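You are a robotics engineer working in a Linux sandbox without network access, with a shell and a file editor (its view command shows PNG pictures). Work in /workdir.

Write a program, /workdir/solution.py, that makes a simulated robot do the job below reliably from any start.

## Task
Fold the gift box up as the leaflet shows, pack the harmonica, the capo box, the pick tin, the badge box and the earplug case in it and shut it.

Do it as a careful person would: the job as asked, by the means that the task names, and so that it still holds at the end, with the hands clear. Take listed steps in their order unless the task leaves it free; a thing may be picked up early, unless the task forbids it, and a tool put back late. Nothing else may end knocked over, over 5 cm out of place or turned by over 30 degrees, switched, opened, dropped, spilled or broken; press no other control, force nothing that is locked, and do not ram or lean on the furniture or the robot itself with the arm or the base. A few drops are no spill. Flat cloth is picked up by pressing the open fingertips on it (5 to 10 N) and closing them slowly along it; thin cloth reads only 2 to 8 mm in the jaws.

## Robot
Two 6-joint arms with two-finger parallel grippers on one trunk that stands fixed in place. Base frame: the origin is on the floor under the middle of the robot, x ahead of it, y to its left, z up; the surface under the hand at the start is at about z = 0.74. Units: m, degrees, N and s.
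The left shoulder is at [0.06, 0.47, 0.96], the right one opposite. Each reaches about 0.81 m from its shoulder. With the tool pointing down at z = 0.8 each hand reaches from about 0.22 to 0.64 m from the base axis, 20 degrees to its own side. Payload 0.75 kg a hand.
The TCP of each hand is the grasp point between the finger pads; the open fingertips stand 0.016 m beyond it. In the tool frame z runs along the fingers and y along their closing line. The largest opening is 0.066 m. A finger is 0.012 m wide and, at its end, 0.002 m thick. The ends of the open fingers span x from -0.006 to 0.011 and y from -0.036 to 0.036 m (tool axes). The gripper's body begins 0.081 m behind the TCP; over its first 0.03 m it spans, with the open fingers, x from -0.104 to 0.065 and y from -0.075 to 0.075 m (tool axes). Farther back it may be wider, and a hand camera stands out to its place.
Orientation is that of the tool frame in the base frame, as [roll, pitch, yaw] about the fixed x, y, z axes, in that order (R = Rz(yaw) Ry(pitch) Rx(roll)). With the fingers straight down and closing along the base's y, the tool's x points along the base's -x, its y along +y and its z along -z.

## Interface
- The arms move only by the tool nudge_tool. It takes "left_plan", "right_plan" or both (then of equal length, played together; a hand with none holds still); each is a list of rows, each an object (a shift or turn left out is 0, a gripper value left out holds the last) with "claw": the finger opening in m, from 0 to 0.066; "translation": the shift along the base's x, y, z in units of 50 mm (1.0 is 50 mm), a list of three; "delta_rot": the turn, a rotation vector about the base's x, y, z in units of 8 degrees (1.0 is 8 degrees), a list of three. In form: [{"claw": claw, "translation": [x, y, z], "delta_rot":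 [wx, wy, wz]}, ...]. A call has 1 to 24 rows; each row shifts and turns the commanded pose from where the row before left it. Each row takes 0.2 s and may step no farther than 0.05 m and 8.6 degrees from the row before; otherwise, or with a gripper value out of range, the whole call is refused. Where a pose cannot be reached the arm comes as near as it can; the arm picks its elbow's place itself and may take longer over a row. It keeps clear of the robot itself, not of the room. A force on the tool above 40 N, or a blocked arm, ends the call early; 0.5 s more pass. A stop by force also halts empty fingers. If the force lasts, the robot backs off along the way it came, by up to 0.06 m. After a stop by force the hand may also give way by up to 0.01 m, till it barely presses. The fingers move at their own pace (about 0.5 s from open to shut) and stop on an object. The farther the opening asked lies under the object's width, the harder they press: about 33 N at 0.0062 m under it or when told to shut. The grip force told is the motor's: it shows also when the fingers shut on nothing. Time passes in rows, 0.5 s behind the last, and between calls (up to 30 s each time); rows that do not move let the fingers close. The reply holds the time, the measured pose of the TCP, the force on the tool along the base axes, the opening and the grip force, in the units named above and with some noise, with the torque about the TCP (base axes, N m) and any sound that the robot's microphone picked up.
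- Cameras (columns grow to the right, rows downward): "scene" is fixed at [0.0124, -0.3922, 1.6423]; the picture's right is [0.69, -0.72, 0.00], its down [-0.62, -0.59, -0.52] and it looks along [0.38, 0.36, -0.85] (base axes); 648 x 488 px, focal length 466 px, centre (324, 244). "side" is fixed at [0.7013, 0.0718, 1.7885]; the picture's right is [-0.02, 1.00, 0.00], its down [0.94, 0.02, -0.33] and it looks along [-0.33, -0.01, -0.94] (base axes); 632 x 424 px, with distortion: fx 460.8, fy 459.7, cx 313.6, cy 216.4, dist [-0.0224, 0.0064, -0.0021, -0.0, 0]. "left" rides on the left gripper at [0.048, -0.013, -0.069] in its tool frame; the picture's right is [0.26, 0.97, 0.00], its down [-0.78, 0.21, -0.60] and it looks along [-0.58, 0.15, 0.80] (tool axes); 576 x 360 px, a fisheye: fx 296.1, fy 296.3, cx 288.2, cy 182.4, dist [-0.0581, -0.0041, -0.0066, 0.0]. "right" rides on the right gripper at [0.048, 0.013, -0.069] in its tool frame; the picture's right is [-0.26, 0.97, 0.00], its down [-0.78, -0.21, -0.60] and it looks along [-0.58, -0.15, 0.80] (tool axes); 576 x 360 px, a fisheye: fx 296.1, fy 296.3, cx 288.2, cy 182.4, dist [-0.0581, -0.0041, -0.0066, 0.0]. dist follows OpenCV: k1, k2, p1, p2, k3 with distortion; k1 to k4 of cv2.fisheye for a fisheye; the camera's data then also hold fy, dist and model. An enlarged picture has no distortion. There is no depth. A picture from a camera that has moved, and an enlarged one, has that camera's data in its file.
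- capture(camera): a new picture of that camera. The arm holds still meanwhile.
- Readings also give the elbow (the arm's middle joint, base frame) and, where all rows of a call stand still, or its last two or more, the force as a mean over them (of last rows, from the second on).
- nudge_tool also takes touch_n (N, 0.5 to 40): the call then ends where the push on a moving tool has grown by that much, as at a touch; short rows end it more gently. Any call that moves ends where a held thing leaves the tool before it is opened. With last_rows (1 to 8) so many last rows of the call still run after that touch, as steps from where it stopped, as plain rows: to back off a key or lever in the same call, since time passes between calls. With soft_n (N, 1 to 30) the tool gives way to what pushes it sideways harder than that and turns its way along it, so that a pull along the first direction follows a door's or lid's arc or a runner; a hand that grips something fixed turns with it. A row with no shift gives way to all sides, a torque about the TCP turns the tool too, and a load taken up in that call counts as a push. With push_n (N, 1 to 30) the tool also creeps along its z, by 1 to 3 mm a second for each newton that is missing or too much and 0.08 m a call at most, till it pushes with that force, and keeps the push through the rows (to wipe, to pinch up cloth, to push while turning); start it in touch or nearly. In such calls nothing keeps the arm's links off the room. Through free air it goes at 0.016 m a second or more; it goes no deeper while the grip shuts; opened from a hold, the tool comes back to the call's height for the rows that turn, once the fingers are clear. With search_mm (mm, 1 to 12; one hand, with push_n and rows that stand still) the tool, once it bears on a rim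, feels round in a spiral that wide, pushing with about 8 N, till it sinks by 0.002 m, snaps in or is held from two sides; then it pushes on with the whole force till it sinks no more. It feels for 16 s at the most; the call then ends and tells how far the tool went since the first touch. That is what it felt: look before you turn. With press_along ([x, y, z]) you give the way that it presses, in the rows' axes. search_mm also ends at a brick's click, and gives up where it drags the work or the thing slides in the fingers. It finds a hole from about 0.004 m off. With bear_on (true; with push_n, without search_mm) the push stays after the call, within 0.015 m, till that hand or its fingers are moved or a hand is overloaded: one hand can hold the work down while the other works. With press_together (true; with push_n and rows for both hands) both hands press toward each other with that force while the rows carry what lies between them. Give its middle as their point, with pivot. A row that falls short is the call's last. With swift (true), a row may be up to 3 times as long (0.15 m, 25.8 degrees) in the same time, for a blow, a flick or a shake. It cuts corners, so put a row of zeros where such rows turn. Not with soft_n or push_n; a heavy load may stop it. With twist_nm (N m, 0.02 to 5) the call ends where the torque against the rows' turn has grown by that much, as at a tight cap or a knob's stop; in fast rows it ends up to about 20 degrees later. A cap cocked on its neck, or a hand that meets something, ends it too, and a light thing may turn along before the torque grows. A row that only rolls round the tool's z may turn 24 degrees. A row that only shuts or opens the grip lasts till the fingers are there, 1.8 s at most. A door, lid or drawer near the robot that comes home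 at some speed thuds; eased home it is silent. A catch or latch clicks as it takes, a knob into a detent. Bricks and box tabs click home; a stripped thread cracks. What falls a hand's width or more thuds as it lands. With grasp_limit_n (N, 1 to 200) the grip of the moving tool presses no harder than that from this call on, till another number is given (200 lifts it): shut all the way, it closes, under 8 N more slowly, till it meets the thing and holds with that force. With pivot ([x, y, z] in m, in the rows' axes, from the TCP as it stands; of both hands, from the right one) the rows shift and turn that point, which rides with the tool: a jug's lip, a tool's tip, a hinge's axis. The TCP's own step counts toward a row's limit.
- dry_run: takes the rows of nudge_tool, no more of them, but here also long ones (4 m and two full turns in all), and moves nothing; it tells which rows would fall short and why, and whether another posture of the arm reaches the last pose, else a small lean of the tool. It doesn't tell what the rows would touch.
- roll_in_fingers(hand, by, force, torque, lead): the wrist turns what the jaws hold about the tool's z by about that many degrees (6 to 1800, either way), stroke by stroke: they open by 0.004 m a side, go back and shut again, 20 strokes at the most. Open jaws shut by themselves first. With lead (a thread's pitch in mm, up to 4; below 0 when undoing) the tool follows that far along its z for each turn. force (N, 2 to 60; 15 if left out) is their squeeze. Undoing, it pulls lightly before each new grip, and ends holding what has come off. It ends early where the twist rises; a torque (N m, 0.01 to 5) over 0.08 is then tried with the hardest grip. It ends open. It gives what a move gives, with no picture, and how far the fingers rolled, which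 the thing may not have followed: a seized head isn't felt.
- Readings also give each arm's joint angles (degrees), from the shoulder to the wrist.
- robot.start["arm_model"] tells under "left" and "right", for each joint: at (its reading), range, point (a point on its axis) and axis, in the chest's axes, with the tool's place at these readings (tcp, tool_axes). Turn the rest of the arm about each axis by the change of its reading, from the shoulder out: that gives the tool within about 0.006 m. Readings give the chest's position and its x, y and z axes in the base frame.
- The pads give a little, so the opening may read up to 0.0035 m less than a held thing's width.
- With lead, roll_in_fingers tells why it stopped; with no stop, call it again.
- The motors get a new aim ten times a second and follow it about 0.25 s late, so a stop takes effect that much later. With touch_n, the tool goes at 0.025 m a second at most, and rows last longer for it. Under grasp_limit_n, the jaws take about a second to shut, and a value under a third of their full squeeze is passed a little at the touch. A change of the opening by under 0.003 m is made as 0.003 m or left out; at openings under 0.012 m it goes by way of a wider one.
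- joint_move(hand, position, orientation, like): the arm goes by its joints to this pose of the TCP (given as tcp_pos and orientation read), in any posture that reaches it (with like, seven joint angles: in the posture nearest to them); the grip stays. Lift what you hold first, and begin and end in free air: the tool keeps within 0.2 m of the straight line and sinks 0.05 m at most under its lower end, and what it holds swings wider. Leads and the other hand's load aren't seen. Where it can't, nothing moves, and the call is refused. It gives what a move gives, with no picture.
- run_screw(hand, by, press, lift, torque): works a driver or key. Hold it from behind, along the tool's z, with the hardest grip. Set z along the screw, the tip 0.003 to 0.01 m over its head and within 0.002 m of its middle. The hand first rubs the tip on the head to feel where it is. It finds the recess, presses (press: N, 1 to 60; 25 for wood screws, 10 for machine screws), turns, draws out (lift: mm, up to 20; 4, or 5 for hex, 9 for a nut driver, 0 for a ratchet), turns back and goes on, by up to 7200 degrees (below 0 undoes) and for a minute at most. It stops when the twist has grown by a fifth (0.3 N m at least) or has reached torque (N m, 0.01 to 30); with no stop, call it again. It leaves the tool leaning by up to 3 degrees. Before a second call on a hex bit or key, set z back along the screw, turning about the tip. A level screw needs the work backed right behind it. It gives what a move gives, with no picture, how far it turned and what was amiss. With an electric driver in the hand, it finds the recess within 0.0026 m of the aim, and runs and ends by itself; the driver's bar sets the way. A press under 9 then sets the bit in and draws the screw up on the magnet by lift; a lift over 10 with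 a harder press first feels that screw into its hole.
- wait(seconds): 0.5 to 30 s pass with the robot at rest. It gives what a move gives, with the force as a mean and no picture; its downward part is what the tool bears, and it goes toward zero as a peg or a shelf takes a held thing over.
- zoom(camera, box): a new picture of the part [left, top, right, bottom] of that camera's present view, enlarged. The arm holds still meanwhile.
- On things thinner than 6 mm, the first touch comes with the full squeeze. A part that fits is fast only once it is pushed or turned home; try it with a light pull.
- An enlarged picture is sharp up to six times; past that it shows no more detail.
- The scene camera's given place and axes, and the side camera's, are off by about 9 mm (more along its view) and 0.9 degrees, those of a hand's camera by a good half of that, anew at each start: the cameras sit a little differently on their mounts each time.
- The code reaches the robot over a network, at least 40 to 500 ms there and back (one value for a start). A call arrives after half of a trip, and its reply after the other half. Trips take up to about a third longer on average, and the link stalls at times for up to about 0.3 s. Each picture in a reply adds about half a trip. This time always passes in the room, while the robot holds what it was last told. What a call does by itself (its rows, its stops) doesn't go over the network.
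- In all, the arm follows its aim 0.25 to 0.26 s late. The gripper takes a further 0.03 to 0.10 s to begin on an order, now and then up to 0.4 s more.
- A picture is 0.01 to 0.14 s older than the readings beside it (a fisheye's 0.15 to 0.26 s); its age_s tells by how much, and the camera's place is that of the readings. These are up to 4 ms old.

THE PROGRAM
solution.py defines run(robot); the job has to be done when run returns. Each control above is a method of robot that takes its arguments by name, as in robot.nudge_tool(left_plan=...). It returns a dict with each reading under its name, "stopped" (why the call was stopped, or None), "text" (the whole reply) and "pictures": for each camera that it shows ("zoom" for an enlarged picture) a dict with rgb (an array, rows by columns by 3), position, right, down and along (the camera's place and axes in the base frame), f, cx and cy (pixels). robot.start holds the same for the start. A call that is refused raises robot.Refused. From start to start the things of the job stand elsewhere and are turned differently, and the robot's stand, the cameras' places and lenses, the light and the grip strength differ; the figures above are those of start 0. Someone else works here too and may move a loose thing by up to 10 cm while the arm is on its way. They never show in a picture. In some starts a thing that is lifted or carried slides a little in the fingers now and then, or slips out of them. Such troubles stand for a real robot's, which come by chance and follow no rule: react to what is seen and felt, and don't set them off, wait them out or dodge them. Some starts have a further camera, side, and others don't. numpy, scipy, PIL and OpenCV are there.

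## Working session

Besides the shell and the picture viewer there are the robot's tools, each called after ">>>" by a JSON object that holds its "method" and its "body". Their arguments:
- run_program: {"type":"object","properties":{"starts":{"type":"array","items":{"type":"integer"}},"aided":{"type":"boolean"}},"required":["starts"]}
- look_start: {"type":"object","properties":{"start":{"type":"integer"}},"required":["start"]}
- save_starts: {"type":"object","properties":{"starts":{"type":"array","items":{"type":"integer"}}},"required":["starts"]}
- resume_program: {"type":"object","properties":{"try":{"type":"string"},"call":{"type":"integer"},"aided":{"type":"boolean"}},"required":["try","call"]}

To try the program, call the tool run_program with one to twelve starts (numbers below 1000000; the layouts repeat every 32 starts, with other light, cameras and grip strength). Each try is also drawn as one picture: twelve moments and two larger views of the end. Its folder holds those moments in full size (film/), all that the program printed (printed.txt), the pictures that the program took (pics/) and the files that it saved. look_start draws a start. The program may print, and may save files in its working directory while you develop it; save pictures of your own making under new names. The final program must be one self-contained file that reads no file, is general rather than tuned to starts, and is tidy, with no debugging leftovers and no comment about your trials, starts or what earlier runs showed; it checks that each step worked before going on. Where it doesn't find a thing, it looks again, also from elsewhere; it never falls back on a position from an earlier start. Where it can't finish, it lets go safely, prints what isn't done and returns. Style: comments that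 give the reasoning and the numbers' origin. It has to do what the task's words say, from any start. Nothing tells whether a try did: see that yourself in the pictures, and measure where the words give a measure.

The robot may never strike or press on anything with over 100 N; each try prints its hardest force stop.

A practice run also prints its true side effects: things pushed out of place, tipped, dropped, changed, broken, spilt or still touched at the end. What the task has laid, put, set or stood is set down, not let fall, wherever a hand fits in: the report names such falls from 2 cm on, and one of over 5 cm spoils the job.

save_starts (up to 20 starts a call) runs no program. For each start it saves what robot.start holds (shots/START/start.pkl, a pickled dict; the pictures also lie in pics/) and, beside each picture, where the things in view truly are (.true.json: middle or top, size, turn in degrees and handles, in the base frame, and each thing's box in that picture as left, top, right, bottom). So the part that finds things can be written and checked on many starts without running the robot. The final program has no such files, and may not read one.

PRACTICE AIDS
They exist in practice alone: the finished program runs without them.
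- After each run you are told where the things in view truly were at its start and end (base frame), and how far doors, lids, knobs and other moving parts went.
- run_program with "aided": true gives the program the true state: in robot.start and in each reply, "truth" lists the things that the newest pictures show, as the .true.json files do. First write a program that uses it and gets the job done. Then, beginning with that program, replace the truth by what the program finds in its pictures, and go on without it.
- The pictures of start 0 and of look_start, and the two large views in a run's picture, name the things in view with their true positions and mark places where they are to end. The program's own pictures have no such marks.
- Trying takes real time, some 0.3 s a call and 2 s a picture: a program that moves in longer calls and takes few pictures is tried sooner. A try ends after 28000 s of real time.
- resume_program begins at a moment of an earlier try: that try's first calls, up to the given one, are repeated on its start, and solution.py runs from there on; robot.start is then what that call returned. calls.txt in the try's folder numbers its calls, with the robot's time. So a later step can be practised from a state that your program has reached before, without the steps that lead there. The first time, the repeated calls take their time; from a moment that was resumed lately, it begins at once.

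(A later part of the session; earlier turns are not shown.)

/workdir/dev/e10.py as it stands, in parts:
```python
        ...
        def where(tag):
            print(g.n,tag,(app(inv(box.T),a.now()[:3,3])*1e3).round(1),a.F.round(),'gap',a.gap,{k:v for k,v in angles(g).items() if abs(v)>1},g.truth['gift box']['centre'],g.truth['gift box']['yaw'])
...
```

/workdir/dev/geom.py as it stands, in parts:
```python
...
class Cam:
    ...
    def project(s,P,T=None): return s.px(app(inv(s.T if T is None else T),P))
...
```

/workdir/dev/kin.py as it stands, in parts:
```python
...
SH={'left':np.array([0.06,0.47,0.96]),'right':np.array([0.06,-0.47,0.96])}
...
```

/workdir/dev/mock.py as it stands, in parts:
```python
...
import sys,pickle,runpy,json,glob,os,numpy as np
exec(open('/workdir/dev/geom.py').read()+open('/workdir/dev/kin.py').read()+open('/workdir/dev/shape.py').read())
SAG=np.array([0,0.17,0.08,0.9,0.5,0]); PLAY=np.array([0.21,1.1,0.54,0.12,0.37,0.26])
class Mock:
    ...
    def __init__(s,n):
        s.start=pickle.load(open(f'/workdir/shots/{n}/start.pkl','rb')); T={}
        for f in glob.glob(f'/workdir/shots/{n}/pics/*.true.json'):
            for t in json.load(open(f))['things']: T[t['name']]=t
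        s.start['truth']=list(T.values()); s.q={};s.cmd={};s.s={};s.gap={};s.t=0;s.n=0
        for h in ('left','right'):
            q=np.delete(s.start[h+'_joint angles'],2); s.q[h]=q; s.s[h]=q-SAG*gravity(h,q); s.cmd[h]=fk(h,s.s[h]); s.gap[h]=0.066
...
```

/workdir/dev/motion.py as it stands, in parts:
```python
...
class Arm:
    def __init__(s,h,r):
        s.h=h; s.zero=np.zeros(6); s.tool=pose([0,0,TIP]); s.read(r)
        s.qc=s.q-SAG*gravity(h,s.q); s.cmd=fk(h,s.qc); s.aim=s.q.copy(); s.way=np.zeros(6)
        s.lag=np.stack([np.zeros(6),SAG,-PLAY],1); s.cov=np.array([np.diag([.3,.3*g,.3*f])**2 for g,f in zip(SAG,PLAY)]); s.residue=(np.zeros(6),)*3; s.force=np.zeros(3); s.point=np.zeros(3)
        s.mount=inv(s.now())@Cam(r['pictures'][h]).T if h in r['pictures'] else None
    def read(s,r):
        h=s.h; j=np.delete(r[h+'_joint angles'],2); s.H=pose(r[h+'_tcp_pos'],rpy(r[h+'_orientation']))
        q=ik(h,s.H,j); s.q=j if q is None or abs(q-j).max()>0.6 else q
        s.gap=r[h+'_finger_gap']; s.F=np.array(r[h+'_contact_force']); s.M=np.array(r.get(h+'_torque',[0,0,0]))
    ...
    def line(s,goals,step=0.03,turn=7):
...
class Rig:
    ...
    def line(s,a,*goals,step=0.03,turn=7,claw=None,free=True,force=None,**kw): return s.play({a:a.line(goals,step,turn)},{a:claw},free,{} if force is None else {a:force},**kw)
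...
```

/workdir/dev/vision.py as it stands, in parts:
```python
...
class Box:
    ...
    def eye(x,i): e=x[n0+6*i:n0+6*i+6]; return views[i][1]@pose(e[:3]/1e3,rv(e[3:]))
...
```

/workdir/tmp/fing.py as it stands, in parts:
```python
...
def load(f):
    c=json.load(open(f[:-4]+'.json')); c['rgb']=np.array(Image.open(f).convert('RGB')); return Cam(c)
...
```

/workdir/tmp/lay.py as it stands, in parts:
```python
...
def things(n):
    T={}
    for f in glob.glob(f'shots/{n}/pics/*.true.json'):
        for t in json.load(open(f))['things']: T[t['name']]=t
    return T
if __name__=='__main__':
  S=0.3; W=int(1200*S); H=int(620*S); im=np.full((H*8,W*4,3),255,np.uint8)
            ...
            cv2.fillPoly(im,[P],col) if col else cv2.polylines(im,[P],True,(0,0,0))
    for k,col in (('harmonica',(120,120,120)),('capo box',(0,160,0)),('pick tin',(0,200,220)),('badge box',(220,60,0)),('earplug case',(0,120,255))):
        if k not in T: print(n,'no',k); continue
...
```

View /workdir/tmp/a.png

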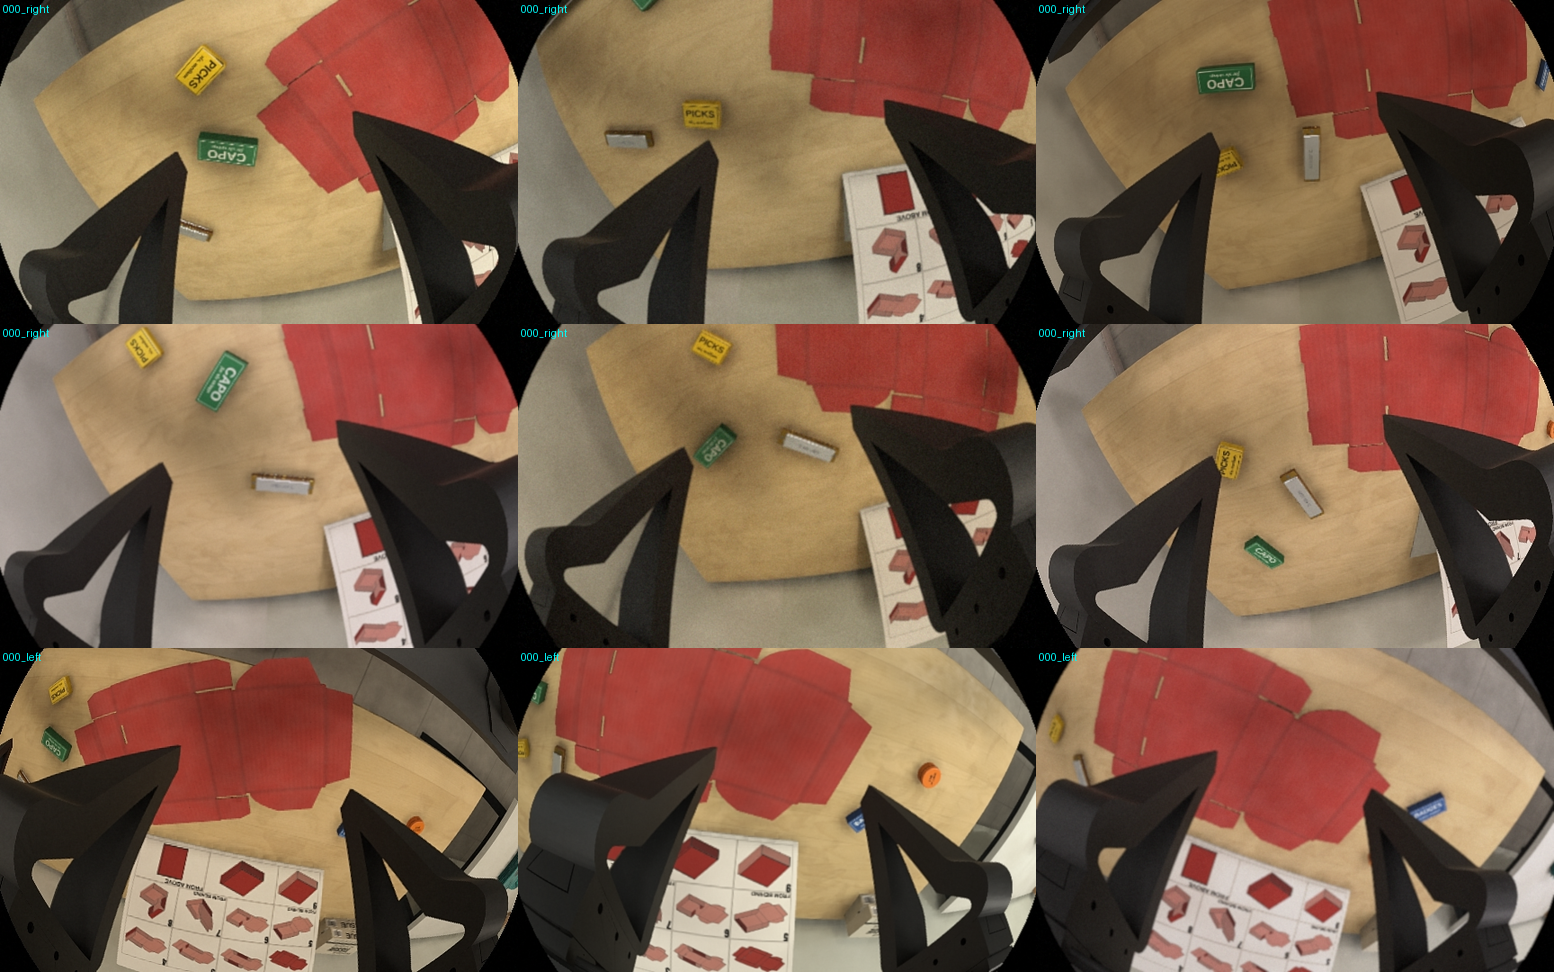

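```bash
cd /workdir; cat > tmp/col.py <<'E'
import pickle,sys,json
exec(open('tmp/lay.py').read().split("if __name__")[0]+open('dev/kin.py').read())
names=['harmonica','capo box','pick tin','badge box','earplug case']
ims=[]; plot=np.full((600,600,3),255,np.uint8)
for n in range(32):
    T=things(n); s=pickle.load(open(f'shots/{n}/start.pkl','rb')); out=[]
    for k in names:
        t=T[k]; h='left' if t['centre'][1]>0 else 'right'; d=np.array(t['centre'][:2])-SH[h][:2]; ax=np.array([np.cos(np.radians(t['yaw'])),np.sin(np.radians(t['yaw']))])
        if k=='earplug case': ax=d/np.linalg.norm(d)
        ax*=np.sign(ax@d); r=[np.hypot(np.linalg.norm(d-ax*0.2157*np.sin(l)),0.96-0.748-0.2157*np.cos(l)) for l in np.radians([0,40])]
        if r[0]>0.56: out.append(f'{k[:4]} {r[0]:.3f}/{r[1]:.3f}')
        if r[0]<0.25: out.append(f'{k[:4]} near {r[0]:.3f}')
    if out: print(n,out)
    for c in ('left','right'):
        cam=Cam(s['pictures'][c])
        for k in names:
            u=cam.project(np.array(T[k]['centre'])).astype(int)
            if 50<u[0]<526 and 50<u[1]<310 and np.linalg.norm(np.array(T[k]['centre'])-cam.T[:3,3])<0.5 and cam.rgb[u[1]-8:u[1]+8,u[0]-8:u[0]+8].mean()>50: ims.append((names.index(k),cam.rgb[u[1]-50:u[1]+50,u[0]-50:u[0]+50,::-1]))
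ims=[i for _,i in sorted(ims,key=lambda x:x[0])]; print(len(ims)); ims+=[ims[0]*0]*(-len(ims)%15)
cv2.imwrite('tmp/a.png',np.vstack([np.hstack(ims[i:i+15]) for i in range(0,len(ims),15)]))
E
python3 tmp/col.py; grep -l "" runs/04*/printed.txt | head -0; python3 - <<'E'
import pickle,glob
last=None
for r in ('043','044','045','046','047','048'):
    for n,name,_,tr in pickle.load(open(f'/workdir/runs/{r}_start23/log.pkl','rb')):
        for t in tr or []:
            if t['name']=='harmonica' and t['centre']!=last: last=t['centre']; print(r,n,last)
E
```

```text
0 ['capo 0.649/0.637']
1 ['harm 0.560/0.482']
2 ['harm 0.594/0.606']
3 ['pick 0.566/0.579', 'badg 0.605/0.609']
5 ['capo near 0.209', 'badg near 0.243']
6 ['harm 0.570/0.537']
7 ['pick 0.574/0.511']
8 ['harm 0.605/0.555']
10 ['harm 0.566/0.505', 'earp 0.568/0.432']
11 ['pick near 0.247']
12 ['pick 0.590/0.544']
13 ['badg 0.568/0.525']
14 ['harm 0.570/0.499']
15 ['pick 0.600/0.519', 'badg near 0.239']
16 ['harm 0.619/0.598']
21 ['harm 0.576/0.454']
22 ['harm 0.564/0.505', 'earp 0.576/0.440']
24 ['capo 0.639/0.510', 'earp 0.570/0.434']
25 ['capo 0.586/0.514']
26 ['capo 0.667/0.624']
28 ['capo 0.591/0.489', 'earp 0.563/0.427']
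30 ['harm 0.590/0.483', 'earp 0.587/0.451']
31 ['harm 0.627/0.541', 'earp 0.630/0.494']
95
043 155 [0.428, -0.369, 0.75]
044 217 [0.429, -0.369, 0.75]
044 218 [0.43, -0.361, 0.75]
044 219 [0.424, -0.359, 0.75]
```

View /workdir/tmp/a.png

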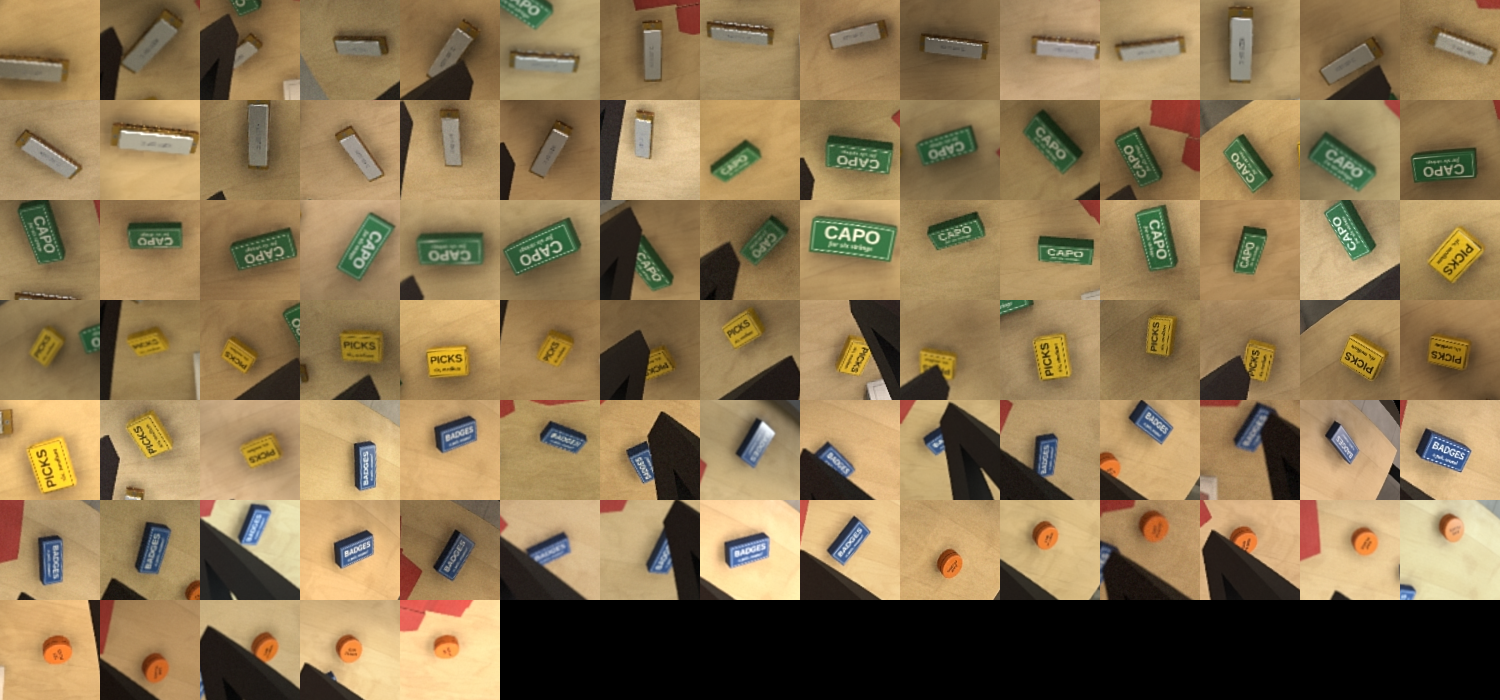

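```bash
cd /workdir; cat > tmp/col2.py <<'E'
import pickle,sys,json,glob
exec(open('tmp/lay.py').read().split("if __name__")[0])
cols={'harmonica':(120,120,120),'capo box':(0,160,0),'pick tin':(0,200,220),'badge box':(220,60,0),'earplug case':(0,120,255),'gift box':(0,0,200)}
plot=np.full((800,1400,3),255,np.uint8); W=[]
for n in range(32):
    s=pickle.load(open(f'shots/{n}/start.pkl','rb'))
    for c in ('left','right'):
        im=cv2.GaussianBlur(s['pictures'][c]['rgb'].astype('f'),(0,0),0.8)+6; a=np.log(im[...,0]/im[...,1]); b=np.log(im[...,2]/im[...,1]); v=np.log(im[...,1])
        m=(a>-0.05)&(a<0.45)&(b<-0.12)&(im[...,1]>60); m[250:]=0; m[:,:100]=0; m[:,476:]=0; aw,bw,vw=np.median(a[m]),np.median(b[m]),np.median(v[m]); W.append((aw,bw,np.exp(vw),*(np.percentile(b[m],[2,98])-bw)))
        def draw(A,B,V,col):
            for x,y,z in zip(A-aw,B-bw,V-vw):
                if z>-1.3: cv2.circle(plot,(int(400+x*230),int(400-y*230)),0,col)
                cv2.circle(plot,(int(1250+z*200),int(400-y*230)),0,col)
        k=np.random.choice(m.sum(),100); 
        for t in json.load(open(f'shots/{n}/pics/000_{c}.true.json'))['things']:
            if t['name'] in cols and 'box' in t:
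                l,u,r,d=t['box']; q=0.25 if t['name']!='gift box' else 0.45; S=np.s_[int(u+(d-u)*q):int(d-(d-u)*q):2,int(l+(r-l)*q):int(r-(r-l)*q):2]
                if r-l>25 and d-u>25: draw(a[S].ravel(),b[S].ravel(),v[S].ravel(),cols[t['name']])
        draw(a[m][k],b[m][k],v[m][k],(255,0,255))
for i in np.arange(-1.5,1.6,0.5): cv2.line(plot,(int(400+i*230),0),(int(400+i*230),800),(200,200,200)); cv2.line(plot,(0,int(400+i*230)),(1400,int(400+i*230)),(200,200,200)); cv2.line(plot,(int(1250+i*200),0),(int(1250+i*200),800),(200,200,200))
cv2.imwrite('tmp/a.png',plot); print(np.percentile(W,[0,5,50,95,100],axis=0).round(2))
E
python3 tmp/col2.py
```

```text
[[ 6.0000e-02 -4.5000e-01  1.1026e+02 -9.0000e-01  5.0000e-02]
 [ 1.3000e-01 -4.3000e-01  1.2616e+02 -7.3000e-01  6.0000e-02]
 [ 1.8000e-01 -3.7000e-01  1.5500e+02 -4.0000e-02  2.2000e-01]
 [ 2.2000e-01 -2.8000e-01  1.9339e+02 -3.0000e-02  2.7000e-01]
 [ 2.6000e-01 -2.4000e-01  2.0943e+02 -2.0000e-02  2.8000e-01]]
```

View /workdir/tmp/a.png

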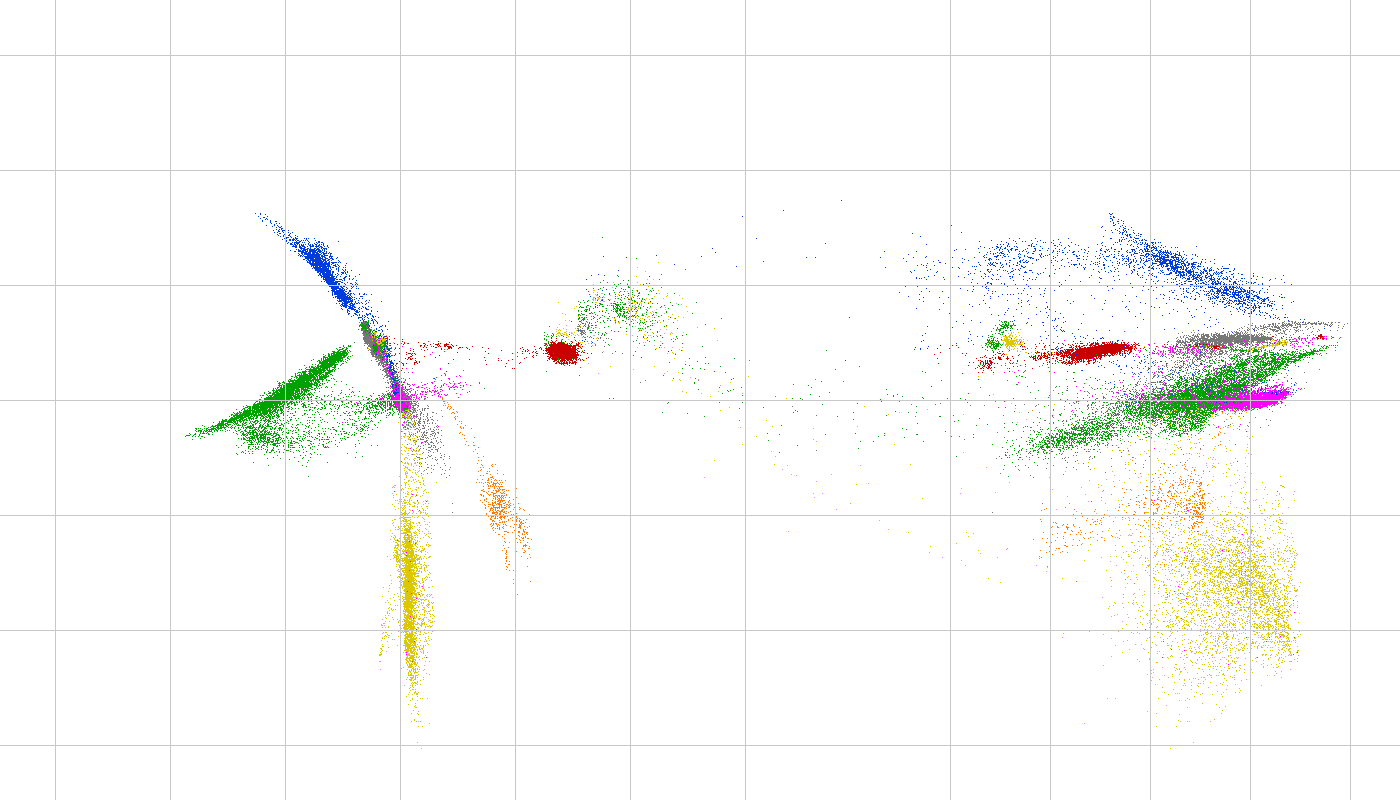

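```bash
mkdir -p /workdir/src; cd /workdir; cat > src/a_geometry.py <<'E'
"""Folds a roll-end gift box, packs five things into it and shuts it.

The hand cameras do all the measuring. The flat blank serves as their calibration target, and a hinged model of it is
fitted to the pictures before and after each fold. Card springs back, so every crease that has to stay by itself is
bent well past its angle. One hand holds the light box down while the other folds.

Poses are 4x4 matrices in metres and angles are in degrees. Places on the box are in millimetres in the box's own axes:
the origin is under the middle of its floor, +y points to the lid, +x away from the robot and +z up.
"""
from itertools import product

import cv2
import numpy as np
from scipy.optimize import least_squares
from scipy.spatial.transform import Rotation

TABLE = 0.74
UP = np.array([0, 0, 1.0])


class Trouble(Exception):
    """A move was cut short, or a check found that a step did not work."""


# ---------------------------------------------------------------------------------------------------------- geometry

def unit(v):
    return np.asarray(v, float) / np.linalg.norm(v)


def cos_sin(angle):
    return np.cos(np.radians(angle)), np.sin(np.radians(angle))


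def turn(vector):
    """The rotation matrix of a rotation vector."""
    return cv2.Rodrigues(np.radians(np.asarray(vector, float)))[0]


def turn_vector(R):
    return np.degrees(Rotation.from_matrix(R).as_rotvec())


def pose(position=(0, 0, 0), R=np.eye(3)):
    T = np.eye(4)
    T[:3, :3], T[:3, 3] = R, position
    return T


def inverse(T):
    return pose(-T[:3, :3].T @ T[:3, 3], T[:3, :3].T)


def apply(T, points):
    return np.asarray(points) @ T[:3, :3].T + T[:3, 3]


def about(point, vector):
    """A turn about an axis through the point."""
    R = turn(vector)
    return pose(np.asarray(point) - R @ point, R)


def on_table(x, y, yaw):
    return pose((x, y, TABLE), turn(UP * yaw))


def heading(v):
    return np.degrees(np.arctan2(v[1], v[0]))


def blend(A, B, share):
    R = turn(turn_vector(B[:3, :3] @ A[:3, :3].T) * share) @ A[:3, :3]
    return pose(A[:3, 3] + (B - A)[:3, 3] * share, R)


def apart(A, B):
    """The distance and the angle between two poses."""
    return np.linalg.norm((A - B)[:3, 3]), np.linalg.norm(turn_vector(B[:3, :3] @ A[:3, :3].T))


def pointing(azimuth, lean, spin=0):
    """The fingers down, leaning out toward the azimuth and spun about themselves."""
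    return turn(UP * azimuth) @ turn([0, -lean, 0]) @ np.diag([-1.0, 1, -1]) @ turn(UP * spin)


# -------------------------------------------------------------------------------------------------------- kinematics

# The links are those of robot.start["arm_model"]: the upper arm is 0.3 m with a 0.06 m offset at the elbow.
UPPER_ARM, CRANK, FOREARM, HAND = np.hypot(0.06, 0.3), np.degrees(np.arctan2(0.06, 0.3)), 0.3, 0.1997
SIDE = {'left': 1, 'right': -1}
SHOULDER = {hand: np.array([0.06, 0.47 * side, 0.96]) for hand, side in SIDE.items()}
SENSE = {'left': np.array([-1, 1, 1, -1, 1, -1.0]), 'right': np.ones(6)}
LOWEST, HIGHEST = np.array([-170, -100, 4, -170, -100, -170]), np.array([170, 67, 175, 170, 121, 170])


def chain(hand, q):
    """The TCP's pose, the six joint axes and a point on each."""
    a = q * SENSE[hand]
    shoulder, waist = SHOULDER[hand], turn(UP * a[0])
    elbow = shoulder + waist @ turn([0, a[1] + CRANK, 0])[:, 2] * UPPER_ARM
    forearm = waist @ turn([0, a[1] + a[2], 0])
    wrist = elbow + forearm[:, 2] * FOREARM
    rolled = forearm @ turn(UP * a[3])
    R = rolled @ turn([0, a[4], 0]) @ turn(UP * a[5])
    axes = np.array([UP, waist[:, 1], waist[:, 1], forearm[:, 2], rolled[:, 1], R[:, 2]]) * SENSE[hand][:, None]
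    return pose(wrist + R[:, 2] * HAND, R), axes, np.array([shoulder, shoulder, elbow, wrist, wrist, wrist])


def forward(hand, q):
    return chain(hand, q)[0]


def joints_for(hand, T, near=None):
    """The elbow-up joint angles for a TCP pose, with the wrist as near as possible to `near`; None if too far."""
    wrist = T[:3, 3] - T[:3, 2] * HAND - SHOULDER[hand]
    d = np.linalg.norm(wrist)
    if d > UPPER_ARM + FOREARM - 1e-4:
        return None
    rise, inner, elbow = np.degrees(np.arccos([wrist[2] / d,
                                               (UPPER_ARM ** 2 + d * d - FOREARM ** 2) / (2 * UPPER_ARM * d),
                                               (UPPER_ARM ** 2 + FOREARM ** 2 - d * d) / (2 * UPPER_ARM * FOREARM)]))
    a = [heading(wrist), rise - inner - CRANK, 180 - elbow + CRANK]
    M = (turn(UP * a[0]) @ turn([0, a[1] + a[2], 0])).T @ T[:3, :3]
    a += [heading(M[:, 2]), np.degrees(np.arccos(np.clip(M[2, 2], -1, 1))), heading([-M[2, 0], M[2, 1]])]
    q = np.array(a) * SENSE[hand]
    if near is None:
        return q
    flipped = q * [1, 1, 1, 1, -1, 1] + [0, 0, 0, 180, 0, 180]
    return min((near + (c - near + 180) % 360 - 180 for c in (q, flipped)), key=lambda c: abs(c - near).sum())


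def gravity(hand, q):
    """The joint torques from the links' own weight; the masses (kg) are estimates for a light arm of this size."""
    T, axes, at = chain(hand, q)
    links = [(1, 0.79, at[1] + (at[2] - at[1]) * 0.7), (2, 0.32, at[2] + (at[4] - at[2]) * 0.35),
             (3, 0.41, at[2] + (at[4] - at[2]) * 0.85), (4, 0.12, apply(T, [0, 0, -0.155])),
             (5, 0.85, apply(T, [-0.02, 0, -0.1]))]
    return sum((axes * np.cross(middle - at, -9.81 * mass * UP)).sum(1) * (np.arange(6) <= last)
               for last, mass, middle in links)


# ----------------------------------------------------------------------------------------------------------- pictures

class Picture:
    """A picture with its lens and its camera's pose T."""

    def __init__(self, data):
        self.rgb = data['rgb']
        axes = np.array([data['right'], data['down'], data['along']]).T
        self.T = pose(data['position'], Rotation.from_matrix(axes).as_matrix())
        self.focal = np.array([data['f'], data.get('fy', data['f'])])
        self.centre = np.array([data['cx'], data['cy']])
        self.k = np.array(data.get('dist', np.zeros(5)), float)
        self.fisheye = data.get('model') == 'fisheye'
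        self.smooth = cv2.GaussianBlur(self.rgb.astype('f'), (0, 0), 0.8)
        self.colour = colours(self.smooth)

    def spread(self, angle):
        k, a2 = self.k, angle * angle
        return 1 + a2 * (k[0] + a2 * (k[1] + a2 * (k[2] + a2 * k[3])))

    def project(self, points, T=None):
        Q = apply(inverse(self.T if T is None else T), points)
        if self.fisheye:
            r = np.hypot(Q[..., 0], Q[..., 1]) + 1e-12
            angle = np.minimum(np.arctan2(r, Q[..., 2]), 1.35)
            return Q[..., :2] * (angle * self.spread(angle) / r)[..., None] * self.focal + self.centre
        # The fixed cameras only give a first guess, so their slight distortion is left out.
        return Q[..., :2] / np.maximum(Q[..., 2:], 1e-3) * self.focal + self.centre

    def rays(self, pixels, T=None):
        """The directions, in the base's axes, in which pixels of a hand camera look."""
        m = (pixels - self.centre) / self.focal
        angle = r = np.linalg.norm(m, axis=-1, keepdims=True) + 1e-12
        for _ in range(12):
            angle = np.minimum(r / self.spread(angle), 1.35)
        return np.concatenate([m * np.sin(angle) / r, np.cos(angle)], -1) @ (self.T if T is None else T)[:3, :3].T

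    def sample(self, layer, pixels):
        pixels = pixels.astype('f')
        return cv2.remap(layer.astype('f'), pixels[..., 0], pixels[..., 1], cv2.INTER_LINEAR)


def colours(image):
    """Masks of the colours that matter. They are told from the table's wood by the logarithms of red over green and
    blue over green, which shade and a camera's colour cast leave alone. The bounds lie midway between the materials:
    card (0.7, 0.2), orange (0.4, -0.45), yellow (0, -0.8), green (-0.5, 0.05), blue (-0.4, 0.6), steel (-0.1, 0.27)."""
    red, green, blue = np.log(image + 6).transpose(2, 0, 1)
    a, b = red - green, blue - green
    woody = (a > 0.03) & (a < 0.32) & (b > -0.55) & (b < -0.21) & (green > 4.1)
    wood = [np.median(c[woody]) for c in (a, b, green)] if woody.sum() > 500 else (0.18, -0.37, 5.0)
    a, b, dark = a - wood[0], b - wood[1], np.log(image.max(2) + 6) < wood[2] - 0.95
    found = {'card': (a > 0.42) & (b > -0.08), 'orange': (a > 0.25) & (b < -0.15),
             'yellow': (abs(a) < 0.2) & (b < -0.3), 'green': (a < -0.2) & (b < -0.9 * a), 'blue': (a < -0.1) & (b > 0.38),
             'pale': (a > -0.22) & (a < 0.02) & (b > 0.13) & (b < 0.4), 'wood': np.hypot(a - 0.01, b) < 0.1,
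             'brass': (a > 0.04) & (a < 0.35) & (a - b > 0.17) & (b < 0)}
    return {'dark': dark, **{name: mask & ~dark for name, mask in found.items()}}


GRID = 0.002  # the cell of the maps of the table, which cover the arms' whole reach on it
CELLS = np.stack(np.meshgrid(np.arange(0.1, 0.86, GRID), np.arange(-0.7, 0.7, GRID), indexing='ij'), -1)


def from_above(picture, layer, height=0.0):
    """A layer of the picture as a map of the plane at this height over the table."""
    points = np.dstack([CELLS, np.full(CELLS.shape[:2], TABLE + height)])
    return picture.sample(layer, picture.project(points))


def best_match(evidence, polygons, yaws, rim):
    """Where on a map the polygons have the most evidence inside and the least in a rim round them: score, x, y, yaw."""
    half = int(np.linalg.norm(np.concatenate(polygons), axis=1).max() / GRID) + rim + 1
    best = (-np.inf, 0, 0, 0)
    for yaw in yaws:
        inside = np.zeros((2 * half + 1,) * 2, np.uint8)
        for polygon in polygons:
            cv2.fillPoly(inside, [np.round(polygon @ turn(UP * yaw)[:2, :2].T / GRID + half).astype('i')[:, ::-1]], 1)
        around = cv2.dilate(inside, np.ones((2 * rim + 1,) * 2, np.uint8)) - inside
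        kernel = (inside / inside.sum() - around / around.sum()) / 2
        score = cv2.filter2D(evidence, -1, kernel.astype('f'), borderType=cv2.BORDER_CONSTANT)
        cell = np.unravel_index(score.argmax(), score.shape)
        best = max(best, (score[cell], *CELLS[cell], yaw))
    return best


def climb(score, x, steps):
    """Maximises a score that is not smooth by trying steps up and down each variable, halving them three times."""
    x, best = np.array(x, float), score(np.array(x, float))
    for scale in (1, 1 / 2, 1 / 4, 1 / 8):
        for _ in range(8):
            before = best
            for step in np.r_[np.diag(steps), -np.diag(steps)] * scale:
                if (value := score(x + step)) > best:
                    x, best = x + step, value
            if best == before:
                break
    return x, best


E
cat > src/d_things.py <<'E'
# ----------------------------------------------------------------------------------------------- the things to pack

# name: length, width and height in mm; the colours that it shows; those of its print and glare, which decide nothing
THINGS = {
    'harmonica': ((102, 27, 20), ('pale', 'brass'), ('yellow',)),
    'capo box': ((82, 36, 20), ('green',), ('pale',)),
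    'pick tin': ((56, 40, 18), ('yellow',), ('pale', 'brass')),
    'badge box': ((72, 34, 18), ('blue',), ('pale',)),
    'earplug case': ((42, 42, 20), ('orange',), ('pale', 'brass')),
}


class Thing:
    """One of the things, lying at x, y with its length along yaw. The size (mm) tells which face is down."""

    def __init__(self, name, x, y, yaw, size=None, floor=0.0):
        self.name, self.size, self.floor = name, np.array(THINGS[name][0] if size is None else size), floor
        self.T = pose(UP * floor) @ on_table(x, y, yaw)
        self.xy, self.yaw = np.array([x, y]), yaw
        self.round = name == 'earplug case' and self.size[0] == self.size[1]

    def moved(self, x, y, yaw):
        return Thing(self.name, x, y, yaw, self.size, self.floor)

    def footprint(self, margin=0):
        """Its outline in its own axes."""
        corners = np.array(cos_sin(np.arange(0, 360, 20))).T if self.round else [(1, 1), (-1, 1), (-1, -1), (1, -1)]
        return np.array(corners) * (self.size[:2] / 2 + margin) / 1e3

    def corners(self, margin=0):
        outline = self.footprint(margin)
        return apply(self.T, [[x, y, z] for z in (0, self.size[2] / 1e3) for x, y in outline])


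def likeness(picture, name):
    """+1 where the picture has the thing's colours, -1 where it has others, 0 where it is dark (fingers, print)."""
    _, own, neutral = THINGS[name]
    colour = picture.colour
    layer = np.where(sum(colour[c] for c in ('wood', 'card', 'green', 'blue', 'yellow', 'orange', 'pale')), -1.0, 0.0)
    layer[sum(colour[c] for c in neutral) > 0] = 0
    layer[sum(colour[c] for c in own) > 0] = 1
    return layer.astype('f')


def fit_thing(picture, thing, layer):
    """Slides and turns the thing till its silhouette covers its colours; also gives how well it does (1 at best)."""
    def silhouette(x, margin=0):
        hull = cv2.convexHull(picture.project(thing.moved(*x).corners(margin)).astype('f'))
        return cv2.fillConvexPoly(np.zeros(layer.shape, np.uint8), np.round(hull * 16).astype('i'), 1, shift=4)

    def score(x):
        inside = silhouette(x)
        return cv2.mean(layer, inside)[0] - cv2.mean(layer, silhouette(x, 7) - inside)[0]

    x, best = climb(score, [*thing.xy, thing.yaw], [0.006, 0.006, 8])
    return thing.moved(*x), best / 2


def find_thing(picture, name, region, floor=0.0, tumbled=False):
    """The best match for a thing within a region of the table's map, and its quality. A thing that has fallen may
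    lie on its side."""
    length, width, height = THINGS[name][0]
    layer = likeness(picture, name)
    fits = []
    for size in [(length, width, height), (length, height, width)][:1 + tumbled]:
        thing = Thing(name, 0, 0, 0, size, floor)
        evidence = np.where(region, from_above(picture, layer, floor + size[2] / 2e3), -1).astype('f')
        _, *x = best_match(evidence, [thing.footprint(2)], [0] if thing.round else range(0, 180, 12), rim=4)
        fits.append(fit_thing(picture, thing.moved(*x), layer))
    return max(fits, key=lambda fit: fit[1])


E
cat > tmp/ti.py <<'E'
import pickle,sys,json,glob,time
exec(open('src/a_geometry.py').read()+open('src/d_things.py').read())
def things(n):
    T={}
    for f in glob.glob(f'shots/{n}/pics/*.true.json'):
        for t in json.load(open(f))['things']: T[t['name']]=t
    return T
ims=[]; t0=time.time(); reg=(CELLS[...,0]<0.76)&(abs(CELLS[...,1])<0.62)
for n in range(int(sys.argv[1]),int(sys.argv[2])):
    T=things(n); s=pickle.load(open(f'shots/{n}/start.pkl','rb'))
    for c in ('left','right'):
        p=Picture(s['pictures'][c]); near=np.linalg.norm(CELLS-p.T[:2,3],axis=2)<0.45
        for k in THINGS:
            t,q=find_thing(p,k,reg&near); e=np.linalg.norm(t.xy-T[k]['centre'][:2])*1e3
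            if q>0.3 or e<50:
                u=p.project(t.T[:3,3]).astype(int)+50; im=cv2.copyMakeBorder(p.rgb[...,::-1],50,50,50,50,0); cv2.polylines(im,[cv2.convexHull((p.project(t.corners())+50).astype('f')).astype('i')],True,(255,0,255))
                u=np.clip(u,50,[626,410]); im=im[u[1]-50:u[1]+50,u[0]-50:u[0]+50].copy(); cv2.putText(im,f'{k[:2]} {q:.2f}',(1,12),0,0.45,(0,0,0) if e<60 else (0,0,255),2); ims.append((q,im))
print(time.time()-t0,len(ims)); ims=[i for _,i in sorted(ims,key=lambda x:x[0])][:150]; ims+=[ims[0]*0]*(-len(ims)%15)
cv2.imwrite('tmp/a.png',np.vstack([np.hstack(ims[i:i+15]) for i in range(0,len(ims),15)]))
E
python3 tmp/ti.py 0 32
```

```text
48.288382053375244 199
```

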